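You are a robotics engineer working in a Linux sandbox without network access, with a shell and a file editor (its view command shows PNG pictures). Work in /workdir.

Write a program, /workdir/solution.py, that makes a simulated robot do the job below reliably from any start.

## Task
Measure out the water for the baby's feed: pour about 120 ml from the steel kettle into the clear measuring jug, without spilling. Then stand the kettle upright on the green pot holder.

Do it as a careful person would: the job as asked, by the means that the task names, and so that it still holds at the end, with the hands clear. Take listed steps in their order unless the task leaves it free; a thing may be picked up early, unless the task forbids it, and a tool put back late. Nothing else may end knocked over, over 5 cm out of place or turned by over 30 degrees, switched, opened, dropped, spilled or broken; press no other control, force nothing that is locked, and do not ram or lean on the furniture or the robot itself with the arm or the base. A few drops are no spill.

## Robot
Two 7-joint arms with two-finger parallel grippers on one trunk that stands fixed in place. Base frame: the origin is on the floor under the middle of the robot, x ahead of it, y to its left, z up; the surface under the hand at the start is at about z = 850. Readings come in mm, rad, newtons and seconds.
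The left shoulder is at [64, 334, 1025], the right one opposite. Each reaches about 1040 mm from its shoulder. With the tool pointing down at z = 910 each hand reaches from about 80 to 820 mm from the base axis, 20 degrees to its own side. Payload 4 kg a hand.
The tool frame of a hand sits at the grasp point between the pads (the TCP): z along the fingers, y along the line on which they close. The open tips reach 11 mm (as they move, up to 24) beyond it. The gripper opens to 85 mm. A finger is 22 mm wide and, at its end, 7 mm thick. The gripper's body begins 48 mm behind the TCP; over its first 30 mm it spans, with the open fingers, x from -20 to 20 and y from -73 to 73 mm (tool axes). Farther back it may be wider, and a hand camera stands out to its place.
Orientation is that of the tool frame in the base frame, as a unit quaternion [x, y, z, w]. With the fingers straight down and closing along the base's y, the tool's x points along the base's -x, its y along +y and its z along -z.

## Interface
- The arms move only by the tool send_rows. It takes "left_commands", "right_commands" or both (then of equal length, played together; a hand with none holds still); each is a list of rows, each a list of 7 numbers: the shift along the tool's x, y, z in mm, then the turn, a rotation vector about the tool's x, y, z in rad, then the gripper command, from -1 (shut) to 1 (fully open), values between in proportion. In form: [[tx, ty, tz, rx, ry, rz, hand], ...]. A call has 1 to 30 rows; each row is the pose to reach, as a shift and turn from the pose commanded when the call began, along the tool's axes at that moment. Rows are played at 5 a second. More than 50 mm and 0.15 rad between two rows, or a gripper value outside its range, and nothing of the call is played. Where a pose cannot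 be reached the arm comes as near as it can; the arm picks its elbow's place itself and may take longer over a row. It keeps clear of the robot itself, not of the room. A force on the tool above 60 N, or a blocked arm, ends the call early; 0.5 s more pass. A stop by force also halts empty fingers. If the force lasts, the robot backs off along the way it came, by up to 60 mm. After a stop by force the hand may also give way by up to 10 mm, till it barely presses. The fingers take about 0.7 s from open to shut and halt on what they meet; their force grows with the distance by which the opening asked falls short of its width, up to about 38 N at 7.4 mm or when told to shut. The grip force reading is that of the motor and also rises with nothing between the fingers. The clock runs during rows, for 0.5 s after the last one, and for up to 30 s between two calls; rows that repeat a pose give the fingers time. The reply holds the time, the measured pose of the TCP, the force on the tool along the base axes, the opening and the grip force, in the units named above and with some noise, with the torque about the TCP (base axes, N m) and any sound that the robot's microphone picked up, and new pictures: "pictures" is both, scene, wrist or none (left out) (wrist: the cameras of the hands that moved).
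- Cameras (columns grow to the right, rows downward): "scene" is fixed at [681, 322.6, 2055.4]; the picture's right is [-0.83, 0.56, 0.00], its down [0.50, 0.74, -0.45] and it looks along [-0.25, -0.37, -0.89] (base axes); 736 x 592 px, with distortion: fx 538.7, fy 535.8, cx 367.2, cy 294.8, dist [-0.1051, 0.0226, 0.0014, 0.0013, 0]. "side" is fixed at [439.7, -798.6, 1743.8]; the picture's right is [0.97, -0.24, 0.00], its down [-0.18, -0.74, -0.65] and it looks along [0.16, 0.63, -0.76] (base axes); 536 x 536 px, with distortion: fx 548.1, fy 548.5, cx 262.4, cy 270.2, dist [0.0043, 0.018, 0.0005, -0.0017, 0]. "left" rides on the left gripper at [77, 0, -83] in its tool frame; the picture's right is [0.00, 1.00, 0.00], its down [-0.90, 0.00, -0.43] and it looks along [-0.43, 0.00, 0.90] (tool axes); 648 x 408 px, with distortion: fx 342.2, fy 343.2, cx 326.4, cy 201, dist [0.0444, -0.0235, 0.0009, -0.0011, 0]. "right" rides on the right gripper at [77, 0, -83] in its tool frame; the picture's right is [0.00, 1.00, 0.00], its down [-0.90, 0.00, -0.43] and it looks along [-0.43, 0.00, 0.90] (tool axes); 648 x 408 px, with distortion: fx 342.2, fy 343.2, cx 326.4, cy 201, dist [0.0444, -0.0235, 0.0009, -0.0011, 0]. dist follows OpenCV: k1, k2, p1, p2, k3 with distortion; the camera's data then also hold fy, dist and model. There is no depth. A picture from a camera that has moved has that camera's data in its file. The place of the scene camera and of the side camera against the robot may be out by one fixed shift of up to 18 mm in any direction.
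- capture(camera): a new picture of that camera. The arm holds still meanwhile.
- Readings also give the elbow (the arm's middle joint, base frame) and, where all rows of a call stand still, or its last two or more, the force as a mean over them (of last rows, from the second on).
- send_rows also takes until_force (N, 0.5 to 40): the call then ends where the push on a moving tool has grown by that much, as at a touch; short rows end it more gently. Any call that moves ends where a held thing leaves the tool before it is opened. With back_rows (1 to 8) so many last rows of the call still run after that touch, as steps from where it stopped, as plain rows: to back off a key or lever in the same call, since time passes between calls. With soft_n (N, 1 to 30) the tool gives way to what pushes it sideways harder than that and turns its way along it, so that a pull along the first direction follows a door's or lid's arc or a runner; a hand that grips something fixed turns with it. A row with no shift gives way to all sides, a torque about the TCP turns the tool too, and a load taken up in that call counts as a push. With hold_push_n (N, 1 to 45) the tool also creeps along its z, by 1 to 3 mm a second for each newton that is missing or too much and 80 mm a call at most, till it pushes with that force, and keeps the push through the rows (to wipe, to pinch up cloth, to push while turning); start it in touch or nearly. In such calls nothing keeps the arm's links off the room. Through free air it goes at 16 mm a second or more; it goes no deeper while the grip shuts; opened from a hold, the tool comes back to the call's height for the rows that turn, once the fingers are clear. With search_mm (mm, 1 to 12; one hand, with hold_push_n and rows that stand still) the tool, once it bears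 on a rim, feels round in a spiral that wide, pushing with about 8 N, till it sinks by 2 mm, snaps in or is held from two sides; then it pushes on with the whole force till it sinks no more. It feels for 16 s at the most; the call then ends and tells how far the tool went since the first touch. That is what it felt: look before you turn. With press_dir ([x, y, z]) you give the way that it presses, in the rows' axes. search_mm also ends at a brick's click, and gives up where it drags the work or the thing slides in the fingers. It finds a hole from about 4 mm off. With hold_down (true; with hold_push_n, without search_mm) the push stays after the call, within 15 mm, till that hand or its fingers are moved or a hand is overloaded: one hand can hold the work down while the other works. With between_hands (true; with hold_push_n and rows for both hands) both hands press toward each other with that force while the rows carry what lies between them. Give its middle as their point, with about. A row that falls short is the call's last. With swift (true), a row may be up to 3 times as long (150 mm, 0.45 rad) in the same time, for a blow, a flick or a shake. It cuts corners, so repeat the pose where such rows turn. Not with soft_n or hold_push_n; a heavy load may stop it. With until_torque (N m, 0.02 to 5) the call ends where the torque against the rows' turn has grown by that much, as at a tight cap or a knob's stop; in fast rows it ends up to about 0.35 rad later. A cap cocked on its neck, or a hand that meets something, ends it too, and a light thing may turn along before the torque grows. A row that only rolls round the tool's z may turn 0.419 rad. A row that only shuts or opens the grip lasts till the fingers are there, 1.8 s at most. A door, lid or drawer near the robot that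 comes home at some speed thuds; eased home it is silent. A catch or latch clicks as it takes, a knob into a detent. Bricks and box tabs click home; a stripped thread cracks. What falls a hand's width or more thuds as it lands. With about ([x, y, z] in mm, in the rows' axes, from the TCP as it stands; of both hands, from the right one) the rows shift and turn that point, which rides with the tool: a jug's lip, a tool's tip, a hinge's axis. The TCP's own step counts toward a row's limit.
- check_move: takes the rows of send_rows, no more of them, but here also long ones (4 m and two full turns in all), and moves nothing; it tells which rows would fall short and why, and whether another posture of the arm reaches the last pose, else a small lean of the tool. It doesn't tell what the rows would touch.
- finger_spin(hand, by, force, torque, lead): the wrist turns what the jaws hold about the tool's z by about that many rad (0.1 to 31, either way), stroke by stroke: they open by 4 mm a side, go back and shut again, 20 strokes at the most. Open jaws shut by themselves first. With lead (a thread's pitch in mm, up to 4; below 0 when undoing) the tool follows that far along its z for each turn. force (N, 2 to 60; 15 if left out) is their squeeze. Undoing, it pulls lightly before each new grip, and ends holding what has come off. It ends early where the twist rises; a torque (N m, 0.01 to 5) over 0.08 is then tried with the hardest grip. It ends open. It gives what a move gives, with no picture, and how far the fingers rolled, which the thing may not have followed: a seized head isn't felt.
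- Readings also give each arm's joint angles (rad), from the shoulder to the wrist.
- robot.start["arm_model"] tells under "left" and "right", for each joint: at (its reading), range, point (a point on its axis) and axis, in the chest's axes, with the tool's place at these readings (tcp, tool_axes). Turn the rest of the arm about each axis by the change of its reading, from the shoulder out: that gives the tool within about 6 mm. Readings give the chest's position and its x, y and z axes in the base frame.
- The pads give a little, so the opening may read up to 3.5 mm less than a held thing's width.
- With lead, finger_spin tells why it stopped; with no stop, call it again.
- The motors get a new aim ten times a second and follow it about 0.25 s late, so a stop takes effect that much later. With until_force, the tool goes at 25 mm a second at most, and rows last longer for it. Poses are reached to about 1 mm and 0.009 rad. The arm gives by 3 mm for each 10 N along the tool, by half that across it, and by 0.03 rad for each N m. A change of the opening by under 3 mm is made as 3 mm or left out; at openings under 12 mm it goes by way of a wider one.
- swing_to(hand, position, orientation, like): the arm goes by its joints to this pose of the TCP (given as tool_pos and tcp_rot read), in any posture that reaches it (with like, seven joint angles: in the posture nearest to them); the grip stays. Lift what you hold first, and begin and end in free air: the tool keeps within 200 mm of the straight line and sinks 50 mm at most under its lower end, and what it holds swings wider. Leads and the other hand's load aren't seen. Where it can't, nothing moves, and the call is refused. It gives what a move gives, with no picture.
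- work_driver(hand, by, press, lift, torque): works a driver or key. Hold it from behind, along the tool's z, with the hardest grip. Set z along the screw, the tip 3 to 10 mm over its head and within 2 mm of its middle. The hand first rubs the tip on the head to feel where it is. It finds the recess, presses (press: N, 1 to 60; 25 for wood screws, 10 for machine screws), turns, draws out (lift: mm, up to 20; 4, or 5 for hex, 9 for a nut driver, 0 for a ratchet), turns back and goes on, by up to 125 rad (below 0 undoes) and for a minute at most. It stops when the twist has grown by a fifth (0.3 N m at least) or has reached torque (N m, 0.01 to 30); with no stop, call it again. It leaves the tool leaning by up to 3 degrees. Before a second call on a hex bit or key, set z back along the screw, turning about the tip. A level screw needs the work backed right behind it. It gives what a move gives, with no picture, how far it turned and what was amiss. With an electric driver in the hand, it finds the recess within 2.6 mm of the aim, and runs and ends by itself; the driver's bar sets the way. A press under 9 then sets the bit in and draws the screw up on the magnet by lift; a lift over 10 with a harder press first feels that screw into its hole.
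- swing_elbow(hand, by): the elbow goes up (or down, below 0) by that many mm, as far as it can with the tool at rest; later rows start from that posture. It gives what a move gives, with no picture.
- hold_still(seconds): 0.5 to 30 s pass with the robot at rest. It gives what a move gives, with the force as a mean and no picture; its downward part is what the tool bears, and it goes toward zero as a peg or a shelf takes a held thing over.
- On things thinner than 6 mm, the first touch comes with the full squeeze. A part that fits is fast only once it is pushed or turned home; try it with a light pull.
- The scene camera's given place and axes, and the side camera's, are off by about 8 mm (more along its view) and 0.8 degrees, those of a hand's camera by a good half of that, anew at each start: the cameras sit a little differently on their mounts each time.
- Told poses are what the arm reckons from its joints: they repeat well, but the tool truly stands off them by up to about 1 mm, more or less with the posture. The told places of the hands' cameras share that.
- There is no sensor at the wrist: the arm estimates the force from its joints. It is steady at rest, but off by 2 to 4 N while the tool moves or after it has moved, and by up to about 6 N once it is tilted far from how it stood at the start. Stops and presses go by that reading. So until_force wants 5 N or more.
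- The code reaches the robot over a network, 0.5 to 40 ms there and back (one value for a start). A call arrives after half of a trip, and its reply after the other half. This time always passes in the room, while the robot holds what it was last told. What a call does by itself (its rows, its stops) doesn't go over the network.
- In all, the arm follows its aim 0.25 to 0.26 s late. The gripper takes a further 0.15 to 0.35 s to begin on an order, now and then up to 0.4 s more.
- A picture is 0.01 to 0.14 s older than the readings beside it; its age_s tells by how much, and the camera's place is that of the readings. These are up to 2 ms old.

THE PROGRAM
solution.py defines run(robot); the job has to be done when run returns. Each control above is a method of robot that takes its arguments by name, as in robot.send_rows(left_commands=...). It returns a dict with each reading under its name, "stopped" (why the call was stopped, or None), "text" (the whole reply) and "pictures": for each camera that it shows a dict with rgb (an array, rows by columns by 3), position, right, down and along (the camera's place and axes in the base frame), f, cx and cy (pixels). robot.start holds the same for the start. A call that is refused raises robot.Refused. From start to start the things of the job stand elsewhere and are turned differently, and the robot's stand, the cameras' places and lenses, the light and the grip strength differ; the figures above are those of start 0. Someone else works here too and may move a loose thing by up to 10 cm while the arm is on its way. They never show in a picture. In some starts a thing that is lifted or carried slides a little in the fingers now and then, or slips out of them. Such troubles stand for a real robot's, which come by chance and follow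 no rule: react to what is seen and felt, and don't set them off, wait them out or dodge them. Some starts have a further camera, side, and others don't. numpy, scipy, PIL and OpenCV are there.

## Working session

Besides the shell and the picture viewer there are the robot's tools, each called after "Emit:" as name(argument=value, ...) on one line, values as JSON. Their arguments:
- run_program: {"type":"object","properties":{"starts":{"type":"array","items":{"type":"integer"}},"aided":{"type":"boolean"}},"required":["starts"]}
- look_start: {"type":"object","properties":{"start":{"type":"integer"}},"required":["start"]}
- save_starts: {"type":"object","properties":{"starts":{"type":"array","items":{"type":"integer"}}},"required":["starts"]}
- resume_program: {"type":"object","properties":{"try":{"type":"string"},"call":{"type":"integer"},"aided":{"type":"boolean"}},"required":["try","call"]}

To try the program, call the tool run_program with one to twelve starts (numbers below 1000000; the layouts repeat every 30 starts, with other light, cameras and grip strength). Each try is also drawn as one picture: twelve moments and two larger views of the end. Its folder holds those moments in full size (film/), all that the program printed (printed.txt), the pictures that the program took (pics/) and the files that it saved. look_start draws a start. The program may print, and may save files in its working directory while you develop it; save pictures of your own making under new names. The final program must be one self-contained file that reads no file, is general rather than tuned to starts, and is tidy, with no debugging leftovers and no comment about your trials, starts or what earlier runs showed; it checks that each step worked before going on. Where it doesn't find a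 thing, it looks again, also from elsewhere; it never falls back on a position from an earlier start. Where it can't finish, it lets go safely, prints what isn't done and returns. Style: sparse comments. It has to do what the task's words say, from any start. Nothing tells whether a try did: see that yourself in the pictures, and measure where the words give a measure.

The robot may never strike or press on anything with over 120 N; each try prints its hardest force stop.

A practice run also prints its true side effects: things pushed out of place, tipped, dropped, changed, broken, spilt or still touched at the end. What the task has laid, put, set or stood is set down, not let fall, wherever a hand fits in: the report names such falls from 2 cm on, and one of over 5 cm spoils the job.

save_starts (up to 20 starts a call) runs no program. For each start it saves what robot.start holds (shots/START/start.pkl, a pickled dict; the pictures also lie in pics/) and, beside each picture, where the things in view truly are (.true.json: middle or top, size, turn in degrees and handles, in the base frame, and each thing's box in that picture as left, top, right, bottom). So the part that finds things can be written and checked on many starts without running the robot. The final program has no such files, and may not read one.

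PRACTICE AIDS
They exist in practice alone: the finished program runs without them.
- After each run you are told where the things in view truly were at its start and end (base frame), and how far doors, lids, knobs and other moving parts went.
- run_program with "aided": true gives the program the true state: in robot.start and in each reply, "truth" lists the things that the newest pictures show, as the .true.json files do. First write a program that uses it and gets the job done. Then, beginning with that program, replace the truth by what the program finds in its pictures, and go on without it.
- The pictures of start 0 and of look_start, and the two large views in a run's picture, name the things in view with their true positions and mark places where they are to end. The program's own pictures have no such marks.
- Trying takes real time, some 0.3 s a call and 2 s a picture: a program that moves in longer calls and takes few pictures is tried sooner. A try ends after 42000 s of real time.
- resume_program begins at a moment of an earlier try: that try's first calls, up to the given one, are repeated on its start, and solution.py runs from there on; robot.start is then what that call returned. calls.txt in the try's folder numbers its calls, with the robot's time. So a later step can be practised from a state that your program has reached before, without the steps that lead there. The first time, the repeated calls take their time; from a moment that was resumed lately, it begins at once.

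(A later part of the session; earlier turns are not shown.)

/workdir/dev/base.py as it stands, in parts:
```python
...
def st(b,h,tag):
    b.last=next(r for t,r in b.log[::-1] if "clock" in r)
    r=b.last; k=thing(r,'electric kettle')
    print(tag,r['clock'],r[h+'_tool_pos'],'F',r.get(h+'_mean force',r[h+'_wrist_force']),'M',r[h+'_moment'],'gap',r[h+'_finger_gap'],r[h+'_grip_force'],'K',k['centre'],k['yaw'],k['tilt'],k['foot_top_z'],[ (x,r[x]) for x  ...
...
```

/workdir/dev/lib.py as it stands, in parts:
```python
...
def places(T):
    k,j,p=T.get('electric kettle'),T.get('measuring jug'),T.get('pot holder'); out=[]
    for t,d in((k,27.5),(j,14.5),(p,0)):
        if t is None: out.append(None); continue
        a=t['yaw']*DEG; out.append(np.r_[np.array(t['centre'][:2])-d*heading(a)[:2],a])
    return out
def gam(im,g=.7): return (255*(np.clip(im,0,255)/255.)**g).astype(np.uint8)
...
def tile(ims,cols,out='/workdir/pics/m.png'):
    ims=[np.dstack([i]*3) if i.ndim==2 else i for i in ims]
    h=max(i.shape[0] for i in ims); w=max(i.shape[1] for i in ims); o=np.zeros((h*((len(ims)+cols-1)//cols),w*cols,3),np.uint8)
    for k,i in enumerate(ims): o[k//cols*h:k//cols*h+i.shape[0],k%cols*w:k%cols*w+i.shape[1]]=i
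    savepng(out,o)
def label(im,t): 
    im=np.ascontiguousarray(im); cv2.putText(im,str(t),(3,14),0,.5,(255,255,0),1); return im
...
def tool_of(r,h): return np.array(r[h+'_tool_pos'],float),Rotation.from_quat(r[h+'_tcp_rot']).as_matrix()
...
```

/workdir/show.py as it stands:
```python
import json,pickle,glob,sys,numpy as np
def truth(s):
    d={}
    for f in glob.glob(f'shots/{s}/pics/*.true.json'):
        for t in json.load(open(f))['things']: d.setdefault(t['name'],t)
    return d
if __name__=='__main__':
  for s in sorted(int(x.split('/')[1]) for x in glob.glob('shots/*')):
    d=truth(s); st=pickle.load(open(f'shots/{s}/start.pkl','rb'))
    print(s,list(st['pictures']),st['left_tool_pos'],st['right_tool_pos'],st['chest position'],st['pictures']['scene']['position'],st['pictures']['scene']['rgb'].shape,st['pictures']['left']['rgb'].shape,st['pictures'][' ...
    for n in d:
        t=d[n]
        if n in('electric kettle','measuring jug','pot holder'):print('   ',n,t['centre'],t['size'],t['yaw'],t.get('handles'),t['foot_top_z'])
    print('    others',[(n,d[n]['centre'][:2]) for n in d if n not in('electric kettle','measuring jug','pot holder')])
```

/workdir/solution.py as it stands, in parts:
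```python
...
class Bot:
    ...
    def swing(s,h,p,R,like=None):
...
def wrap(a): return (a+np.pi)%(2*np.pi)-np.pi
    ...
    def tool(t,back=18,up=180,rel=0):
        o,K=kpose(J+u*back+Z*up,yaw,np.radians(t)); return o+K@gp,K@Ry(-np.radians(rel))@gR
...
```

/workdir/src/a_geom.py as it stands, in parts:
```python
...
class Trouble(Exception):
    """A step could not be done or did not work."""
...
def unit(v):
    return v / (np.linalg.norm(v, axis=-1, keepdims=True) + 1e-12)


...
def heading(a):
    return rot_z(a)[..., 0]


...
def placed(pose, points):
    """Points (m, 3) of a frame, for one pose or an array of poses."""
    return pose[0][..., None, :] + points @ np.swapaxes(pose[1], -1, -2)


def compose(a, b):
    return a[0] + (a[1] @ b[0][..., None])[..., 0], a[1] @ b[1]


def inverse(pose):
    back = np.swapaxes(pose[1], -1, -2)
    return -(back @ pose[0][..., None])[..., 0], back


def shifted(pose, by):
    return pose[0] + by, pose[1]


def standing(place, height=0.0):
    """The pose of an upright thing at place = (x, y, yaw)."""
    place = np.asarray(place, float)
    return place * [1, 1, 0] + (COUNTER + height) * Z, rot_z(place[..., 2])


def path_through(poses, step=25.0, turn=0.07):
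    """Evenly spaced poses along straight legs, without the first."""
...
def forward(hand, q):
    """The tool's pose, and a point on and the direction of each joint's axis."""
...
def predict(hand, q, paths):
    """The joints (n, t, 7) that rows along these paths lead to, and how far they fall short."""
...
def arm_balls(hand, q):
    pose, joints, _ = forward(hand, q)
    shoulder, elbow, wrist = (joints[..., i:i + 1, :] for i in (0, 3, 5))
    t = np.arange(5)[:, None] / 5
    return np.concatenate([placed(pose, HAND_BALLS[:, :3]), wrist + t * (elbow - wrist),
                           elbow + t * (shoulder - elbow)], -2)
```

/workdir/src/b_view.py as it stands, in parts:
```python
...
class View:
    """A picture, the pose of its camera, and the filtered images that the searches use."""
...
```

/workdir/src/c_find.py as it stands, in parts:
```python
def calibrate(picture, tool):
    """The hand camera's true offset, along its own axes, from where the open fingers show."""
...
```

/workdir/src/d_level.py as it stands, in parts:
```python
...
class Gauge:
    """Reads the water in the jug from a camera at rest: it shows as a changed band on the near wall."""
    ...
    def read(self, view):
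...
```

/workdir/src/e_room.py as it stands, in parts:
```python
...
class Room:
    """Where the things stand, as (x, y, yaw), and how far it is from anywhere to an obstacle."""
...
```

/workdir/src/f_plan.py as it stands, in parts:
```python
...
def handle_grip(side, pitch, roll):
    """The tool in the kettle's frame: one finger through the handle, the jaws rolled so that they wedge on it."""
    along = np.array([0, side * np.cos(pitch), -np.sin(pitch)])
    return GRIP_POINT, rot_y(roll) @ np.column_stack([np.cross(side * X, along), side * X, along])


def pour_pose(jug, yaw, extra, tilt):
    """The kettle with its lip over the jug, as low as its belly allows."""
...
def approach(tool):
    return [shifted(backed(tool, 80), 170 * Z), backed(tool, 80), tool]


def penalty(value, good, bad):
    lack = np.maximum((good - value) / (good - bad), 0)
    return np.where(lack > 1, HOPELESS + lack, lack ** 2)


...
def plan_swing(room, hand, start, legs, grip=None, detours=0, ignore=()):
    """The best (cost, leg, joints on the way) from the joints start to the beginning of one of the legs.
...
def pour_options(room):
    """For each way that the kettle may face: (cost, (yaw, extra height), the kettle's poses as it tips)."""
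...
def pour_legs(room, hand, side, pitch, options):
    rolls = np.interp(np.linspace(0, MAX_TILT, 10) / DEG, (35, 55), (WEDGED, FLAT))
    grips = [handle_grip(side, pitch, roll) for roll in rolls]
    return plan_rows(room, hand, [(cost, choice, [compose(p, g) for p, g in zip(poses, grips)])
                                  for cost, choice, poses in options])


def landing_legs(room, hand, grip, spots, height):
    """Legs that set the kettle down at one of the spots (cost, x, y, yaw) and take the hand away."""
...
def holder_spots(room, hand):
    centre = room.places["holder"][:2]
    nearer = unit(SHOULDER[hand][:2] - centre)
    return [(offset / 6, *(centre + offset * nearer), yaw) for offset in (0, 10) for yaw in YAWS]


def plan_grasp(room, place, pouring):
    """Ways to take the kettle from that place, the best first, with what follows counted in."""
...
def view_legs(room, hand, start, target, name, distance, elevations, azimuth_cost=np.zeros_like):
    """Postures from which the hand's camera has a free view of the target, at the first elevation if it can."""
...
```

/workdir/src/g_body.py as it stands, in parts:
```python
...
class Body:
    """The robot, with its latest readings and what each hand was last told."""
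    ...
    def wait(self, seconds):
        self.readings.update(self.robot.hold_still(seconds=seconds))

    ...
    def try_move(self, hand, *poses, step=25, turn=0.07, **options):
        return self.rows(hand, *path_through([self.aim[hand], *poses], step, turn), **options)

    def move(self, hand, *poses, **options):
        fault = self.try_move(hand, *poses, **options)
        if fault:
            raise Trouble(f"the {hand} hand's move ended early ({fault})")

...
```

View /workdir/pics/m.png

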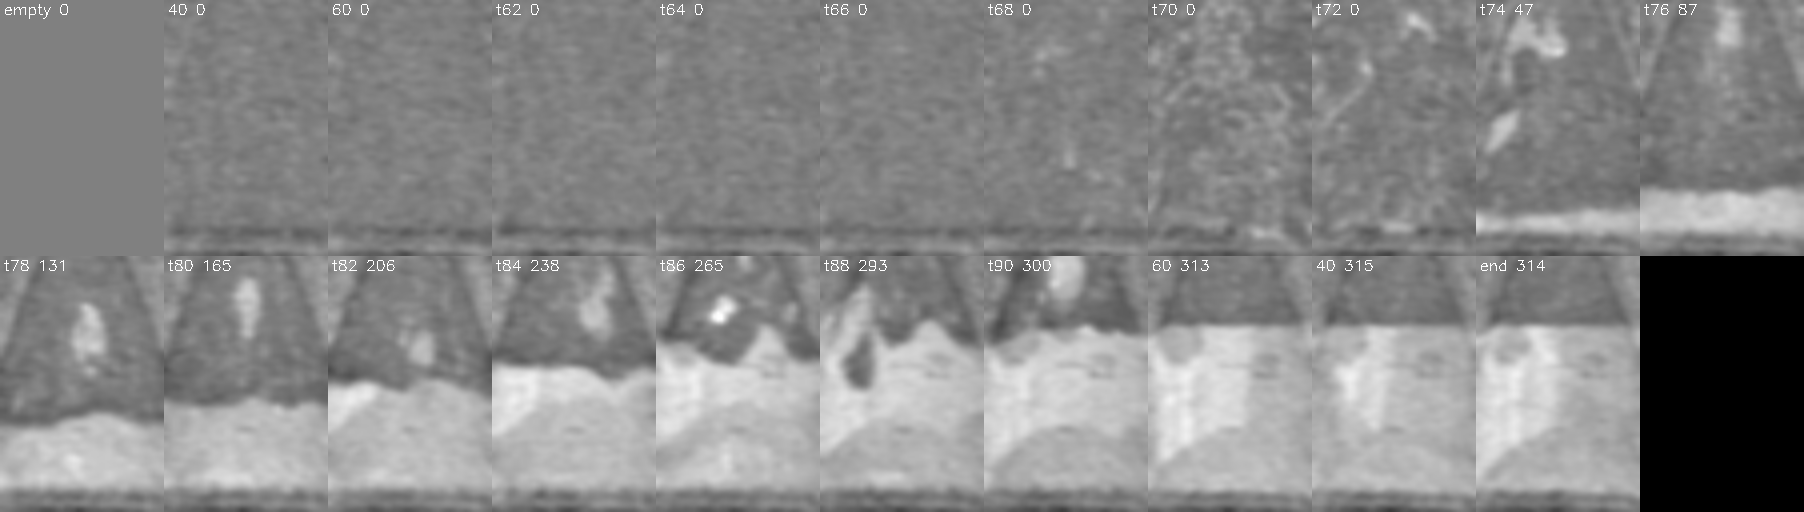

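```bash
cd /workdir; cat > src/h_job.py <<'E'


# ---------------------------------------------------------------- the job

REST = {hand: np.array([0.85 * np.sign(SHOULDER[hand][1]), -0.2, 0, 1.7, 0, 1.1, 0]) * JOINT_SIGN[hand]
        for hand in SHOULDER}
THREADING = 58.0


def roll_at(gap):
    """How far the jaws are rolled against the handle, which shows in their opening."""
    return np.interp(gap, (21.2, 21.6, 27.4, 40), (5, 8, 22, 42)) * DEG


class Job:
    def __init__(self, robot):
        self.body, self.room = Body(robot), Room()
        self.grasp = None

    def mind(self, hand, trail=()):
        """Makes this arm, its load and the way that it will go an obstacle for the other."""
        joints = np.array([self.body.joints(hand), *trail])
        balls = [arm_balls(hand, joints)]
        if self.grasp and self.grasp.hand == hand:
            kettle = compose(forward(hand, joints)[0], inverse(self.grip()))
            balls.append(placed(kettle, KETTLE_BALLS[:, :3] * [0.5, 0.5, 0.7] + 25 * Z))
        self.room.other_arm = cKDTree(np.concatenate(balls, 1).reshape(-1, 3))

    def grip(self):
        return handle_grip(self.grasp.side, self.grasp.pitch, roll_at(self.body.gap(self.grasp.hand)))

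    def travel(self, hand, legs):
        """Swings the arm to the beginning of the best of these legs, and returns that leg."""
        loaded = self.grasp and self.grasp.hand == hand
        fault = "no free way"
        for detours in (4, 12, 30):
            self.mind(OTHER[hand])
            cost, leg, trail = plan_swing(self.room, hand, self.body.joints(hand), legs, loaded and self.grip() or None,
                                          detours, ("kettle",) if self.grasp else ())
            self.room.other_arm = None
            if cost < HOPELESS:
                fault = self.body.swing(hand, trail, 0.45 if loaded else 0.9)
                if not fault:
                    return leg
            say('travel',hand,cost,fault)
        raise Trouble(f"the {hand} arm cannot get there ({fault})")

    def rest(self, hand):
        if np.abs(self.body.joints(hand) - REST[hand]).max() > 0.2:
            self.travel(hand, [Leg(0, None, REST[hand][None])])

    def look(self, hands, name, height, distance, elevations, busy=(), **options):
        """Takes a hand's camera to where it sees the thing; busy is the way that the other arm will go."""
        target, best = standing(self.room.places[name], height)[0], []
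        for hand in hands:
            if len(busy):
                self.mind(OTHER[hand], busy)
            legs = view_legs(self.room, hand, self.body.joints(hand), target, name, distance, elevations, **options)
            self.room.other_arm = None
            if legs and (not best or legs[0].cost < best[1][0].cost):
                best = hand, legs
        if not best:
            raise Trouble(f"no hand can get a view of the {name}")
        hand, legs = best
        if not len(busy):
            self.rest(OTHER[hand])
        self.travel(hand, legs)
        return hand

    def locate(self, name, camera):
        view = self.body.view(camera)
        self.room.put(name, AID(self, name))
        return view

    def survey(self):
        view = self.body.view("scene")
        for name in POSTS:
            self.room.put(name, AID(self, name))
        self.room.survey(view)

    def take_kettle(self, pouring):
        body, room = self.body, self.room
        ways = plan_grasp(room, room.places["kettle"], pouring)
        if not ways:
            raise Trouble("no grasp")
        grasp = ways[0]
        hand = grasp.hand
        say('grasp',grasp[:4])
        self.rest(OTHER[hand])
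        self.travel(hand, [Leg(0, None, grasp.trail)])
        grip = handle_grip(grasp.side, grasp.pitch, WEDGED)
        self.locate("kettle", hand); tag('hover')
        body.opening[hand] = THREADING
        _, before, at = approach(compose(standing(room.places["kettle"]), grip))
        body.move(hand, before)
        self.locate("kettle", hand); tag('pre')
        _, before, at = approach(compose(standing(room.places["kettle"]), grip))
        body.move(hand, before, at, step=10, until_force=15)
        body.view(hand); tag('at'); state(self,hand,'at')
        body.grip(hand, SHUT, 7)
        body.view(hand); tag('shut'); state(self,hand,'shut')
        self.grasp = grasp
        body.move(hand, shifted(at, 25 * Z), step=4)
        body.wait(1); state(self,hand,'lift25')
        body.move(hand, compose(standing(room.places["kettle"], CARRY_HEIGHT), self.grip()), step=15)
        body.wait(1); state(self,hand,'lifted')
        body.view(hand); tag('lifted')

    def pour(self):
        body, room = self.body, self.room
        _, hand, side, pitch, _ = self.grasp
        legs = pour_legs(room, hand, side, pitch, pour_options(room))[:40]
        cost, leg, way = plan_swing(room, hand, body.joints(hand), legs, self.grip(), 4, ("kettle",))
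        yaw, extra = leg.choice
        say('pour',cost,yaw/DEG,extra)
        eye = self.look([OTHER[hand]], "jug", 30, 280, (38, 30, 46), [*way, *leg.trail],
                        azimuth_cost=lambda a: penalty(np.abs(wrap(a - yaw)), 2, 1))
        self.travel(hand, [leg]); state(self,hand,'ready')
        body.wait(1)
        gauge = Gauge(self.locate("jug", eye), room.places["jug"]); tag('empty')

        def tip(tilt, turn):
            roll = roll_at(body.gap(hand))
            poses = [compose(pour_pose(room.places["jug"], yaw, extra, t), handle_grip(side, pitch, roll))
                     for t in np.linspace(self.tilt, tilt, 2 + int(abs(tilt - self.tilt) / 0.1))[1:]]
            body.move(hand, *poses, step=12, turn=turn)
            self.tilt = tilt + roll_at(body.gap(hand)) - roll

        self.tilt, ml = 0, 0
        tip(0, .03)
        while ml < TARGET_ML - 12 and self.tilt < MAX_TILT:
            tip(self.tilt + (10 if self.tilt < 19 * DEG else 2.5 if ml == 0 else 1) * DEG, 0.02)
            if ml: body.wait(.8)
            ml = gauge.read(body.view(eye)); tag('pour'); state(self,hand,'tilt %.1f ml %.0f'%(self.tilt/DEG,ml))
            if 59<self.tilt/DEG<61.5: body.view(hand); tag('tilted')
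        tip(self.tilt - 10 * DEG, 0.06)
        body.wait(3)
        ml = gauge.read(body.view(eye)); tag('pour'); state(self,hand,'tilt %.1f ml %.0f'%(self.tilt/DEG,ml))
        while self.tilt > 1 * DEG:
            tip(max(self.tilt - 12 * DEG, 0), 0.04); state(self,hand,'back %.1f'%(self.tilt/DEG))
        ml = gauge.read(body.view(eye)); tag('poured'); say('ml',ml)
        body.view(hand); tag('upright')

    def set_down(self):
        body, room = self.body, self.room
        hand = self.grasp.hand
        legs = landing_legs(room, hand, self.grip(), holder_spots(room, hand), HOLDER_HEIGHT)[:40]
        cost, leg, way = plan_swing(room, hand, body.joints(hand), legs, self.grip(), 4, ("kettle",))
        eye = self.look([OTHER[hand]], "holder", 100, 520, (30, 22, 40), [*way, *leg.trail])
        self.locate("holder", eye); tag('holder_watch')
        self.travel(hand, [leg]); state(self,hand,'above')
        self.locate("holder", eye); tag('holder_above')
        body.move(hand, compose(standing(leg.choice, HOLDER_HEIGHT + 30), self.grip()), step=15)
        body.wait(1); state(self,hand,'low'); body.view(eye); tag('holder_low')
        say(body.try_move(hand, shifted(body.aim[hand], -45 * Z), step=2, until_force=6))
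        body.wait(1); state(self,hand,'touch')
        body.grip(hand, THREADING); state(self,hand,'open')
        room.put("kettle", leg.choice)
        self.grasp = None
        body.move(hand, *approach(body.aim[hand])[1::-1], step=15); state(self,hand,'away')
        body.view(hand); tag('end_own'); body.view(eye); tag('end')

    def work(self):
        self.survey()
        for hand in sorted(SHOULDER, key=lambda h: -abs(self.body.tool(h)[0][1])):
            self.rest(hand)
        self.survey(); tag('scene')
        for name, height, distance, elevations in (("holder", 12, 400, (65, 55, 45)), ("jug", 70, 380, (55, 45, 65)),
                                                   ("kettle", 150, 360, (60, 50, 70, 40))):
            self.locate(name, self.look(SHOULDER, name, height, distance, elevations)); tag(name)
        self.take_kettle(True)
        self.pour()
        self.set_down()
E
cat > dev/aid.py <<'E'


import pickle, traceback, time
np.set_printoptions(precision=2, suppress=True, linewidth=170)
LOG=[]; TRUTH={}; CLOCK=[0]
def say(*a): print('%.0f'%CLOCK[0],*a)
def tag(t): LOG[-1][0]=t
class Spy:
    def __init__(s,r):
        s.r=r; s.start=r.start; s.Refused=r.Refused; s.note('start',r.start)
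    def note(s,n,r):
        CLOCK[0]=r.get('clock',CLOCK[0])
        for t in r.get('truth',[]):
            o=TRUTH.get(t['name'])
            if o and t['name']!='kettle lid' and o['foot_top_z'][0]<864 and t['foot_top_z'][0]<864 and np.hypot(*np.subtract(t['centre'],o['centre'])[:2])>8: say('MOVED',t['name'],o['centre'],o['yaw'],t['centre'],t['yaw'],n)
            TRUTH[t['name']]=t
        LOG.append(['',n,r,dict(TRUTH)]); return r
    def __getattr__(s,n): return lambda **k: s.note(n,getattr(s.r,n)(**k))
def AID(job,name):
    n,d={'kettle':('electric kettle',27.5),'jug':('measuring jug',14.5),'holder':('pot holder',0)}[name]
    t=TRUTH[n]; a=t['yaw']*DEG; return np.r_[np.array(t['centre'][:2])-d*heading(a)[:2],a]
def state(job,h,what):
    r=job.body.readings; k=TRUTH.get('electric kettle'); m=''
    if k and job.grasp:
        e=compose(job.body.tool(h),inverse(job.grip())); c=placed(e,np.array([[27.5,0,96.5]]))[0]
        m='est tilt %.1f err %s'%(np.arctan2(e[1][2,0],e[1][2,2])/DEG,((k['centre']-c)@e[1]).round(0))
    say(what,'gap',r[h+'_finger_gap'],r[h+'_grip_force'],'Fz',r.get(h+'_mean force',r[h+'_wrist_force'])[2],'K',k and (k['tilt'],k['yaw'],k['foot_top_z'][0]),m)
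def run(robot):
    try: Job(Spy(robot)).work()
    except Exception: traceback.print_exc(file=__import__('sys').stdout)
    say('calls',len(LOG)); pickle.dump(LOG,open('log.pkl','wb'))
E
cat > build.sh <<'E'
cd /workdir; cat src/[a-y]_*.py "$@" > solution.py
E
sh build.sh dev/aid.py; python -c "import solution"
```

```text
(no output)
```

Emit:
run_program(starts=[9], aided=true)

```text
start 9: the program ran to its end; ended at 1 s after 1 calls; force stops 0; side effects: none; picture: runs/014_start9/film.png
truly, at the start (base frame, mm): electric kettle middle [709.0, -273.0, 946.0], turned -162.0 degrees; measuring jug middle [579.0, 26.0, 922.0], turned 159.0 degrees; pot holder middle [633.0, 342.0, 856.0], turned -99.0 degrees; kitchen scale tare button middle [345.0, -784.0, 869.0], slid to -0.0 (shut 0.0, open 2.0); kettle switch middle [634.0, -298.0, 1038.0], turned to 0.0 degrees (shut 0.0, open 12.0)
truly, at the end (base frame, mm): electric kettle middle [709.0, -273.0, 946.0], turned -162.0 degrees; measuring jug middle [579.0, 26.0, 922.0], turned 159.0 degrees; pot holder middle [633.0, 342.0, 856.0], turned -99.0 degrees; kitchen scale tare button middle [345.0, -784.0, 869.0], slid to -0.0 (shut 0.0, open 2.0); kettle switch middle [634.0, -298.0, 1038.0], turned to 0.0 degrees (shut 0.0, open 12.0)
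truly, parts that move: kitchen scale tare button slides from 0 (shut) to 2 (open) mm: -0 at the start, -0 to -0 on the way, -0 at the end; kettle switch turns from 0 (shut) to 12 (open) degrees: 0 at the start, 0 to 0 on the way, 0 at the end
Traceback (most recent call last):
  File "solution.py", line 831, in run
    try: Job(Spy(robot)).work()
         ~~~~~~~~~~~~~~~~~~~~^^
  File "solution.py", line 793, in work
    self.survey()
    ~~~~~~~~~~~^^
  File "solution.py", line 705, in survey
    view = self.body.view("scene")
  File "solution.py", line 581, in view
    return View(self.robot.capture(camera=camera)["pictures"][camera], self.mount[camera])
                ~~~~~~~~~~~~~~~~~~^^^^^^^^^^^^^^^
  File "solution.py", line 820, in <lambda>
    def __getattr__(s,n): return lambda **k: s.note(n,getattr(s.r,n)(**k))
                                             ~~~~~~^^^^^^^^^^^^^^^^^^^^^^^
  File "solution.py", line 817, in note
    if o and t['name']!='kettle lid' and o['foot_top_z'][0]<864 and t['foot_top_z'][0]<864 and np.hypot(*np.subtract(t['centre'],o['centre'])[:2])>8: say('MOVED',t['name'],o['centre'],o['yaw'],t['centre'],t['yaw'],n)
                                         ~^^^^^^^^^^^^^^
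KeyError: 'foot_top_z'
0 calls 1
```

```bash
cd /workdir; sed -i "s/if o and t\['name'\]!='kettle lid' and/if o and 'foot_top_z' in t and/" dev/aid.py; sh build.sh dev/aid.py
```

```text
(no output)
```

Emit:
run_program(starts=[9], aided=true)

```text
start 9: the program ran to its end; ended at 58 s after 29 calls; force stops 0; side effects: kettle is still touched; picture: runs/015_start9/film.png
truly, at the start (base frame, mm): electric kettle middle [709.0, -273.0, 946.0], turned -162.0 degrees; measuring jug middle [579.0, 26.0, 922.0], turned 159.0 degrees; pot holder middle [633.0, 342.0, 856.0], turned -99.0 degrees; kitchen scale tare button middle [345.0, -784.0, 869.0], slid to -0.0 (shut 0.0, open 2.0); kettle switch middle [634.0, -298.0, 1038.0], turned to 0.0 degrees (shut 0.0, open 12.0)
truly, at the end (base frame, mm): electric kettle middle [704.0, -265.0, 958.0], turned -158.0 degrees; measuring jug middle [579.0, 26.0, 922.0], turned 159.0 degrees; pot holder middle [633.0, 342.0, 856.0], turned -99.0 degrees; kettle switch middle [633.0, -309.0, 1046.0], turned to -0.0 degrees (shut 0.0, open 12.0); kettle lid middle [732.0, -269.0, 1045.0], turned to -0.0 degrees (shut 0.0, open 80.0); baby bottle middle [800.0, -27.0, 896.0], turned -115.0 degrees; baby bottle hood middle [871.0, -72.0, 884.0], turned -70.0 degrees; teal teat ring middle [871.0, -72.0, 877.0], turned -70.0 degrees; kitchen scale tare button middle [345.0, -784.0, 869.0], slid to -0.0 (shut 0.0, open 2.0); jar lid middle [782.0, 61.0, 857.0], turned -90.0 degrees; kitchen scale middle [400.0, -870.0, 859.0], turned 180.0 degrees
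truly, parts that move: kitchen scale tare button slides from 0 (shut) to 2 (open) mm: -0 at the start, -0 to -0 on the way, -0 at the end; kettle switch turns from 0 (shut) to 12 (open) degrees: 0 at the start, 0 to 0 on the way, -0 at the end; kettle lid turns from 0 (shut) to 80 (open) degrees: -0 at the start, -0 to -0 on the way, -0 at the end
30 grasp (np.float64(1.271491683195025), 'left', 1, np.float64(0.4363323129985824))
50 at gap 58.5 0.0 Fz 1.2 K (0, -162.0, 850.0) 
53 shut gap 27.2 40.8 Fz 1.33 K (3, -159.0, 847.0) 
56 lift25 gap 26.3 42.0 Fz -6.47 K (4, -156.0, 847.0) est tilt -0.4 err [  1. -10.   3.]
Traceback (most recent call last):
  File "solution.py", line 831, in run
    try: Job(Spy(robot)).work()
         ~~~~~~~~~~~~~~~~~~~~^^
  File "solution.py", line 800, in work
    self.take_kettle(True)
    ~~~~~~~~~~~~~~~~^^^^^^
  File "solution.py", line 734, in take_kettle
    body.move(hand, compose(standing(room.places["kettle"], CARRY_HEIGHT), self.grip()), step=15)
    ~~~~~~~~~^^^^^^^^^^^^^^^^^^^^^^^^^^^^^^^^^^^^^^^^^^^^^^^^^^^^^^^^^^^^^^^^^^^^^^^^^^^^^^^^^^^^
  File "solution.py", line 609, in move
    raise Trouble(f"the {hand} hand's move ended early ({fault})")
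<run_path>.Trouble: the left hand's move ended early (stopped in row 9 (left hand): the arm was blocked; the commanded pose is now the measured one)
58 calls 30
```

```bash
cd /workdir; cat runs/015_start9/calls.txt | cut -c1-150; cat >> dev/lib.py <<'E'
def log(run): return pickle.load(open(glob.glob(f'/workdir/runs/{run:03d}_*/log.pkl')[0],'rb'))
def views(run):
    L=log(run); st=L[0][2]; m={h:calibrate(st['pictures'][h],tool_of(st,h)) for h in OTHER}; m.update(scene=np.zeros(3),side=np.zeros(3)); out=[]; last=dict(st)
    for t,n,r,T in L:
        if n=='capture':
            (c,p),=r['pictures'].items(); v=View(p,m[c]); v.tag,v.cam,v.T,v.r,v.run=t,c,T,dict(last),run; v.now={x['name'] for x in r.get('truth',[])}; out.append(v)
        else: last.update(r)
    return out
E
python - <<'E'
exec(open('/workdir/dev/lib.py').read())
L=log(15)
for t,n,r,T in L[-10:]:
    if 'left_joint angles' in r: print(n,r['clock'],r['left_tool_pos'],r['left_joint angles'],r['left_wrist_force'],r['left_moment'],r['left_finger_gap'])
print(L[-1][2]['text'][:300])
tile([label(gam(v.rgb),v.tag) for v in views(15) if v.cam!='scene'],3)
E
```

```text
1 0.8 s capture
2 4.5 s swing_to
3 7.8 s swing_to
4 10.2 s swing_to
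5 13.3 s swing_to
6 16.5 s swing_to
7 19.6 s swing_to
8 19.6 s capture
9 22.1 s swing_to
10 22.1 s capture
11 24.6 s swing_to
12 24.6 s capture
13 27.5 s swing_to
14 30.4 s swing_to
15 30.4 s capture
16 35.5 s swing_to
17 38.6 s swing_to
18 41.7 s swing_to
19 43.4 s swing_to
20 43.4 s capture
21 46.1 s send_rows
22 46.1 s capture
23 50.0 s send_rows
24 50.1 s capture
25 52.6 s send_rows
26 52.6 s capture
27 54.5 s send_rows
28 56.0 s hold_still
29 58.2 s send_rows
send_rows 46.1 [580.5, -238.8, 986.8] [1.007, 0.784, 0.522, 1.658, -2.271, 0.747, 2.655] [1.2, 0.3, 1.4] [0.29, 0.15, -0.11] 58.5
send_rows 50.0 [615.3, -303.6, 955.3] [0.997, 0.948, 0.49, 1.395, -2.257, 0.651, 2.543] [1.0, 0.3, 1.2] [0.25, 0.25, 0.1] 58.5
send_rows 52.6 [613.0, -305.6, 952.8] [0.981, 0.951, 0.471, 1.384, -2.227, 0.66, 2.503] [-1.1, -2.3, 1.5] [-0.08, 1.17, 0.06] 27.2
send_rows 54.5 [614.7, -302.4, 955.8] [0.976, 0.935, 0.466, 1.372, -2.155, 0.632, 2.438] [0.0, 1.7, -5.5] [-0.18, 1.12, -0.07] 26.3
hold_still 56.0 [614.2, -302.6, 956.6] [0.976, 0.934, 0.468, 1.374, -2.155, 0.632, 2.44] [-0.2, 0.3, -6.5] [-0.11, 1.04, 0.14] 26.3
send_rows 58.2 [613.4, -302.0, 964.1] [0.972, 0.904, 0.466, 1.278, -1.765, 0.56, 2.046] [-0.3, 1.0, -7.1] [0.07, 1.12, 0.27] 26.0
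clock: 58.2
left_tool_pos: [613.4, -302.0, 964.1]
left_tcp_rot: [0.648, -0.584, 0.456, 0.178]
left_wrist_force: [-0.3, 1.0, -7.1]
left_moment: [0.07, 1.12, 0.27]
left_finger_gap: 26.0
left_grip_force: 41.7
left_joint angles: [0.972, 0.904, 0.466, 1.278, -1.765, 0.56, 2.046]
left_elbow: [252.9, 58.9,
```

View /workdir/pics/m.png

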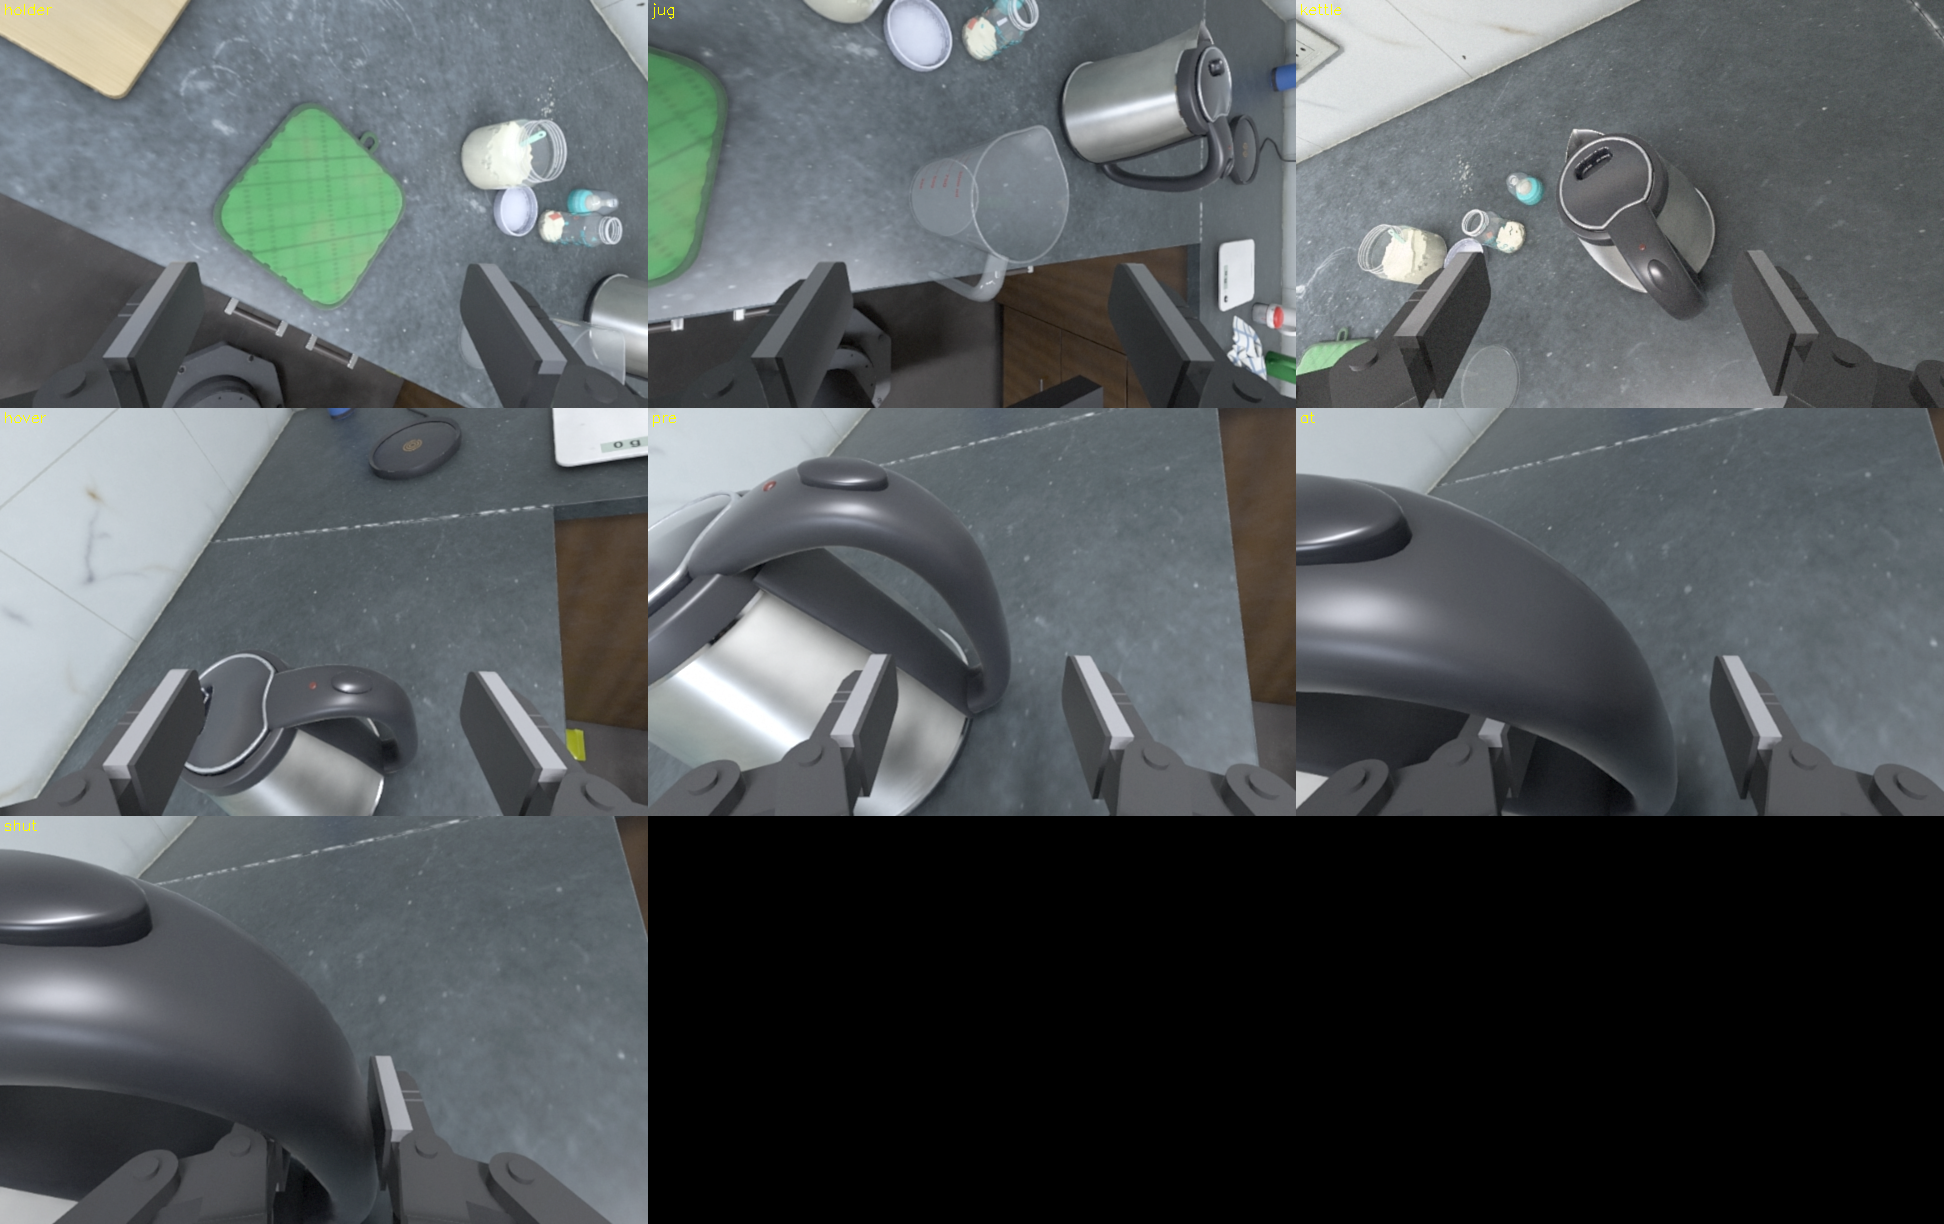

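View /workdir/runs/015_start9/film.png

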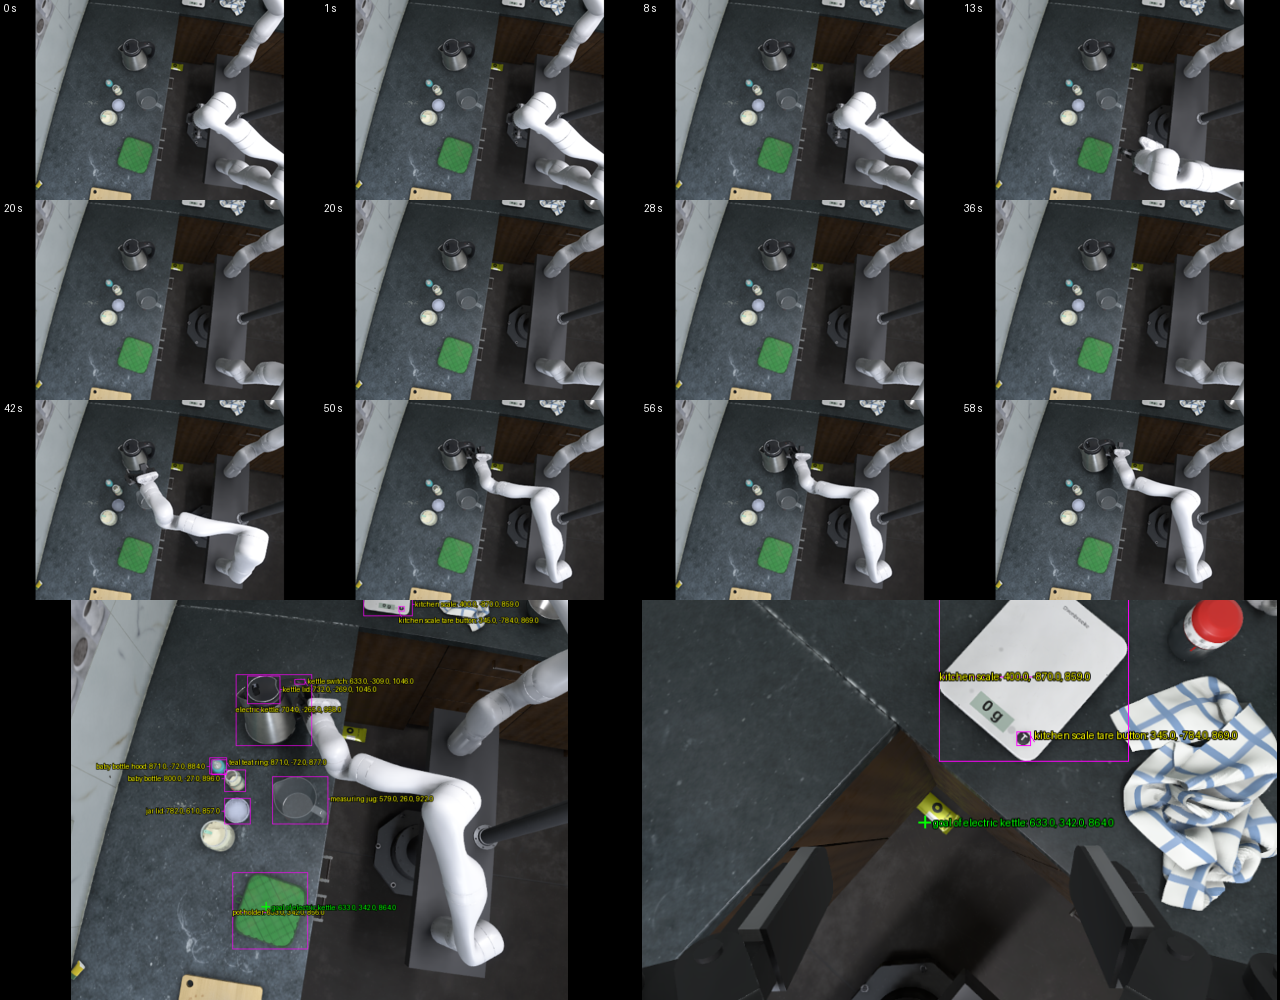

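```bash
cd /workdir; python - <<'E'
exec(open('/workdir/dev/lib.py').read())
L=log(15)
for t,n,r,T in L[-14:]:
    if 'left_joint angles' in r: print(n,r['clock'],r['left_elbow'],r['right_elbow'],r['right_tool_pos'],r['right_joint angles'],r['left_wrist_force'])
print(L[-1][2]['text'][:1200])
E
```

```text
swing_to 35.5 [-1.0, 271.8, 1436.9] [-1.8, -271.0, 1437.0] [317.2, -621.7, 1194.4] [-0.829, -0.204, 0.019, 1.705, 0.003, 1.096, 0.002] [0.3, 0.0, 0.9]
swing_to 38.6 [109.1, 339.9, 1443.0] [-1.0, -271.2, 1436.9] [317.9, -621.5, 1194.4] [-0.827, -0.204, 0.017, 1.703, 0.005, 1.096, 0.0] [-0.1, -1.3, 1.7]
swing_to 41.7 [196.1, 218.0, 1407.1] [-1.0, -271.2, 1436.9] [317.9, -621.6, 1194.3] [-0.829, -0.204, 0.017, 1.703, 0.005, 1.096, 0.0] [1.0, 0.5, 1.9]
swing_to 43.4 [182.0, 144.9, 1382.7] [-1.0, -271.2, 1436.9] [317.7, -621.6, 1194.4] [-0.829, -0.204, 0.017, 1.703, 0.005, 1.096, 0.0] [0.9, -0.4, 1.7]
send_rows 46.1 [224.9, 79.9, 1320.9] [-1.0, -271.2, 1436.9] [317.9, -621.5, 1194.3] [-0.827, -0.204, 0.017, 1.703, 0.005, 1.096, 0.0] [1.2, 0.3, 1.4]
send_rows 50.0 [252.0, 44.8, 1268.1] [-1.0, -271.2, 1436.9] [317.9, -621.5, 1194.4] [-0.827, -0.204, 0.017, 1.703, 0.005, 1.096, 0.0] [1.0, 0.3, 1.2]
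send_rows 52.6 [255.9, 47.0, 1267.1] [-1.0, -271.2, 1436.9] [317.9, -621.6, 1194.3] [-0.827, -0.204, 0.017, 1.703, 0.005, 1.096, -0.002] [-1.1, -2.3, 1.5]
send_rows 54.5 [255.8, 51.9, 1271.9] [-1.0, -271.2, 1436.9] [318.2, -621.6, 1194.2] [-0.827, -0.204, 0.017, 1.703, 0.005, 1.096, -0.002] [0.0, 1.7, -5.5]
hold_still 56.0 [255.9, 52.1, 1272.9] [-1.0, -271.2, 1436.9] [318.1, -621.6, 1194.2] [-0.827, -0.204, 0.017, 1.703, 0.005, 1.096, -0.002] [-0.2, 0.3, -6.5]
send_rows 58.2 [252.9, 58.9, 1282.8] [-1.0, -271.2, 1436.9] [318.1, -621.3, 1194.3] [-0.827, -0.204, 0.017, 1.703, 0.005, 1.096, -0.002] [-0.3, 1.0, -7.1]
clock: 58.2
left_tool_pos: [613.4, -302.0, 964.1]
left_tcp_rot: [0.648, -0.584, 0.456, 0.178]
left_wrist_force: [-0.3, 1.0, -7.1]
left_moment: [0.07, 1.12, 0.27]
left_finger_gap: 26.0
left_grip_force: 41.7
left_joint angles: [0.972, 0.904, 0.466, 1.278, -1.765, 0.56, 2.046]
left_elbow: [252.9, 58.9, 1282.8]
right_tool_pos: [318.1, -621.3, 1194.3]
right_tcp_rot: [0.878, -0.396, 0.245, 0.111]
right_wrist_force: [-0.7, 0.9, 0.8]
right_moment: [0.05, 0.02, -0.12]
right_finger_gap: 85.1
right_grip_force: 0.1
right_joint angles: [-0.827, -0.204, 0.017, 1.703, 0.005, 1.096, -0.002]
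right_elbow: [-1.0, -271.2, 1436.9]
left joints allow a turn about the tool's z of: [1.047, -5.061]
chest position: [0.1, 0.0, 1024.8]
chest axes: [[1.0, 0.0, -0.0001], [0.0, 1.0, 0.0], [0.0001, 0.0, 1.0]]
stops so far: 1
stopped in row 9 (left hand): the arm was blocked; the commanded pose is now the measured one
```

```bash
cd /workdir; cat >> dev/lib.py <<'E'
def torques(h,q,load=0,moment=None):
    (p,R),pts,ax=forward(h,q); S,E,W=pts[0],pts[3],pts[5]; u,f,z=unit(E-S),unit(W-E),R[:,2]
    ms=[(1.1636,S+100*u,1),(1.1636,S+328*u,2),(.93,E+75*f,3),(.678,E+272*f,4),(.678,W+45*z,5),(.5,W+136*z,6),(1.05,W+217*z,6),(load/9.81,p,6)]
    return np.array([sum(np.dot(ax[j],np.cross((c-pts[j])/1000,-9.81*m*Z)) for m,c,k in ms if k>=j) for j in range(7)])
E
python - <<'E'
exec(open('/workdir/dev/lib.py').read())
L=log(15)
for t,n,r,T in L[-10:]:
    if 'left_joint angles' in r: print(n,torques('left',np.array(r['left_joint angles']),1.3-r['left_wrist_force'][2]))
q=np.array(L[-2][2]['left_joint angles']); p,R=tool_of(L[-2][2],'left')
print(predict('left',q,[path_through([(p,R),(p+155*Z,R)])])[0][0,-1])
for f in sorted(glob.glob('runs/0[01]*/log.pkl'))[:11]:
    L=pickle.load(open(f,'rb')); best=np.zeros(7)
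    for e in L:
        r=e[1]
        for h in OTHER:
            if h+'_joint angles' in r: best=np.maximum(best,np.abs(torques(h,np.array(r[h+'_joint angles']),max(0,-r[h+'_wrist_force'][2]))))
    print(f,best)
print(torques('right',np.array([0,1.55,0,.05,0,0,0])))
E
```

```text
send_rows [ 0.   22.78 -2.87  8.53  1.56 -1.8  -0.  ]
send_rows [ 0.   26.03 -3.04  9.12  1.53 -1.56  0.  ]
send_rows [ 0.   25.9  -2.79  9.02  1.5  -1.51 -0.  ]
send_rows [ 0.   31.69 -3.23 12.44  2.51 -2.26 -0.  ]
hold_still [ 0.   32.5  -3.33 12.9   2.66 -2.39  0.  ]
send_rows [ 0.   33.17 -3.17 13.74  2.6  -0.57  0.  ]
[ 0.98  0.74  0.5   1.2  -1.58  0.58  1.83]
runs/003_start9/log.pkl [ 0.   21.42  8.18  9.2   1.26  2.96  0.  ]
runs/004_start8/log.pkl [ 0.   24.67  1.77 11.43  2.73  3.45  0.  ]
runs/005_start3/log.pkl [ 0.   17.22  7.53  9.87  0.3   1.17  0.  ]
runs/006_start9/log.pkl [ 0.   29.53 10.83 13.82  2.26  2.97  0.  ]
runs/007_start3/log.pkl [ 0.   24.75  3.95 11.46  2.08  5.01  0.  ]
runs/008_start1/log.pkl [ 0.   36.85  6.75 15.92  3.42  7.56  0.  ]
runs/009_start1/log.pkl [ 0.   36.41 12.76 16.95  3.67  7.61  0.  ]
runs/013_start1/log.pkl [ 0.   35.15 12.86 17.05  3.75  7.4   0.  ]
runs/014_start9/log.pkl [0. 0. 0. 0. 0. 0. 0.]
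runs/015_start9/log.pkl [0. 0. 0. 0. 0. 0. 0.]
[ 0.   33.27  0.41 12.56 -0.01  3.2   0.  ]
```

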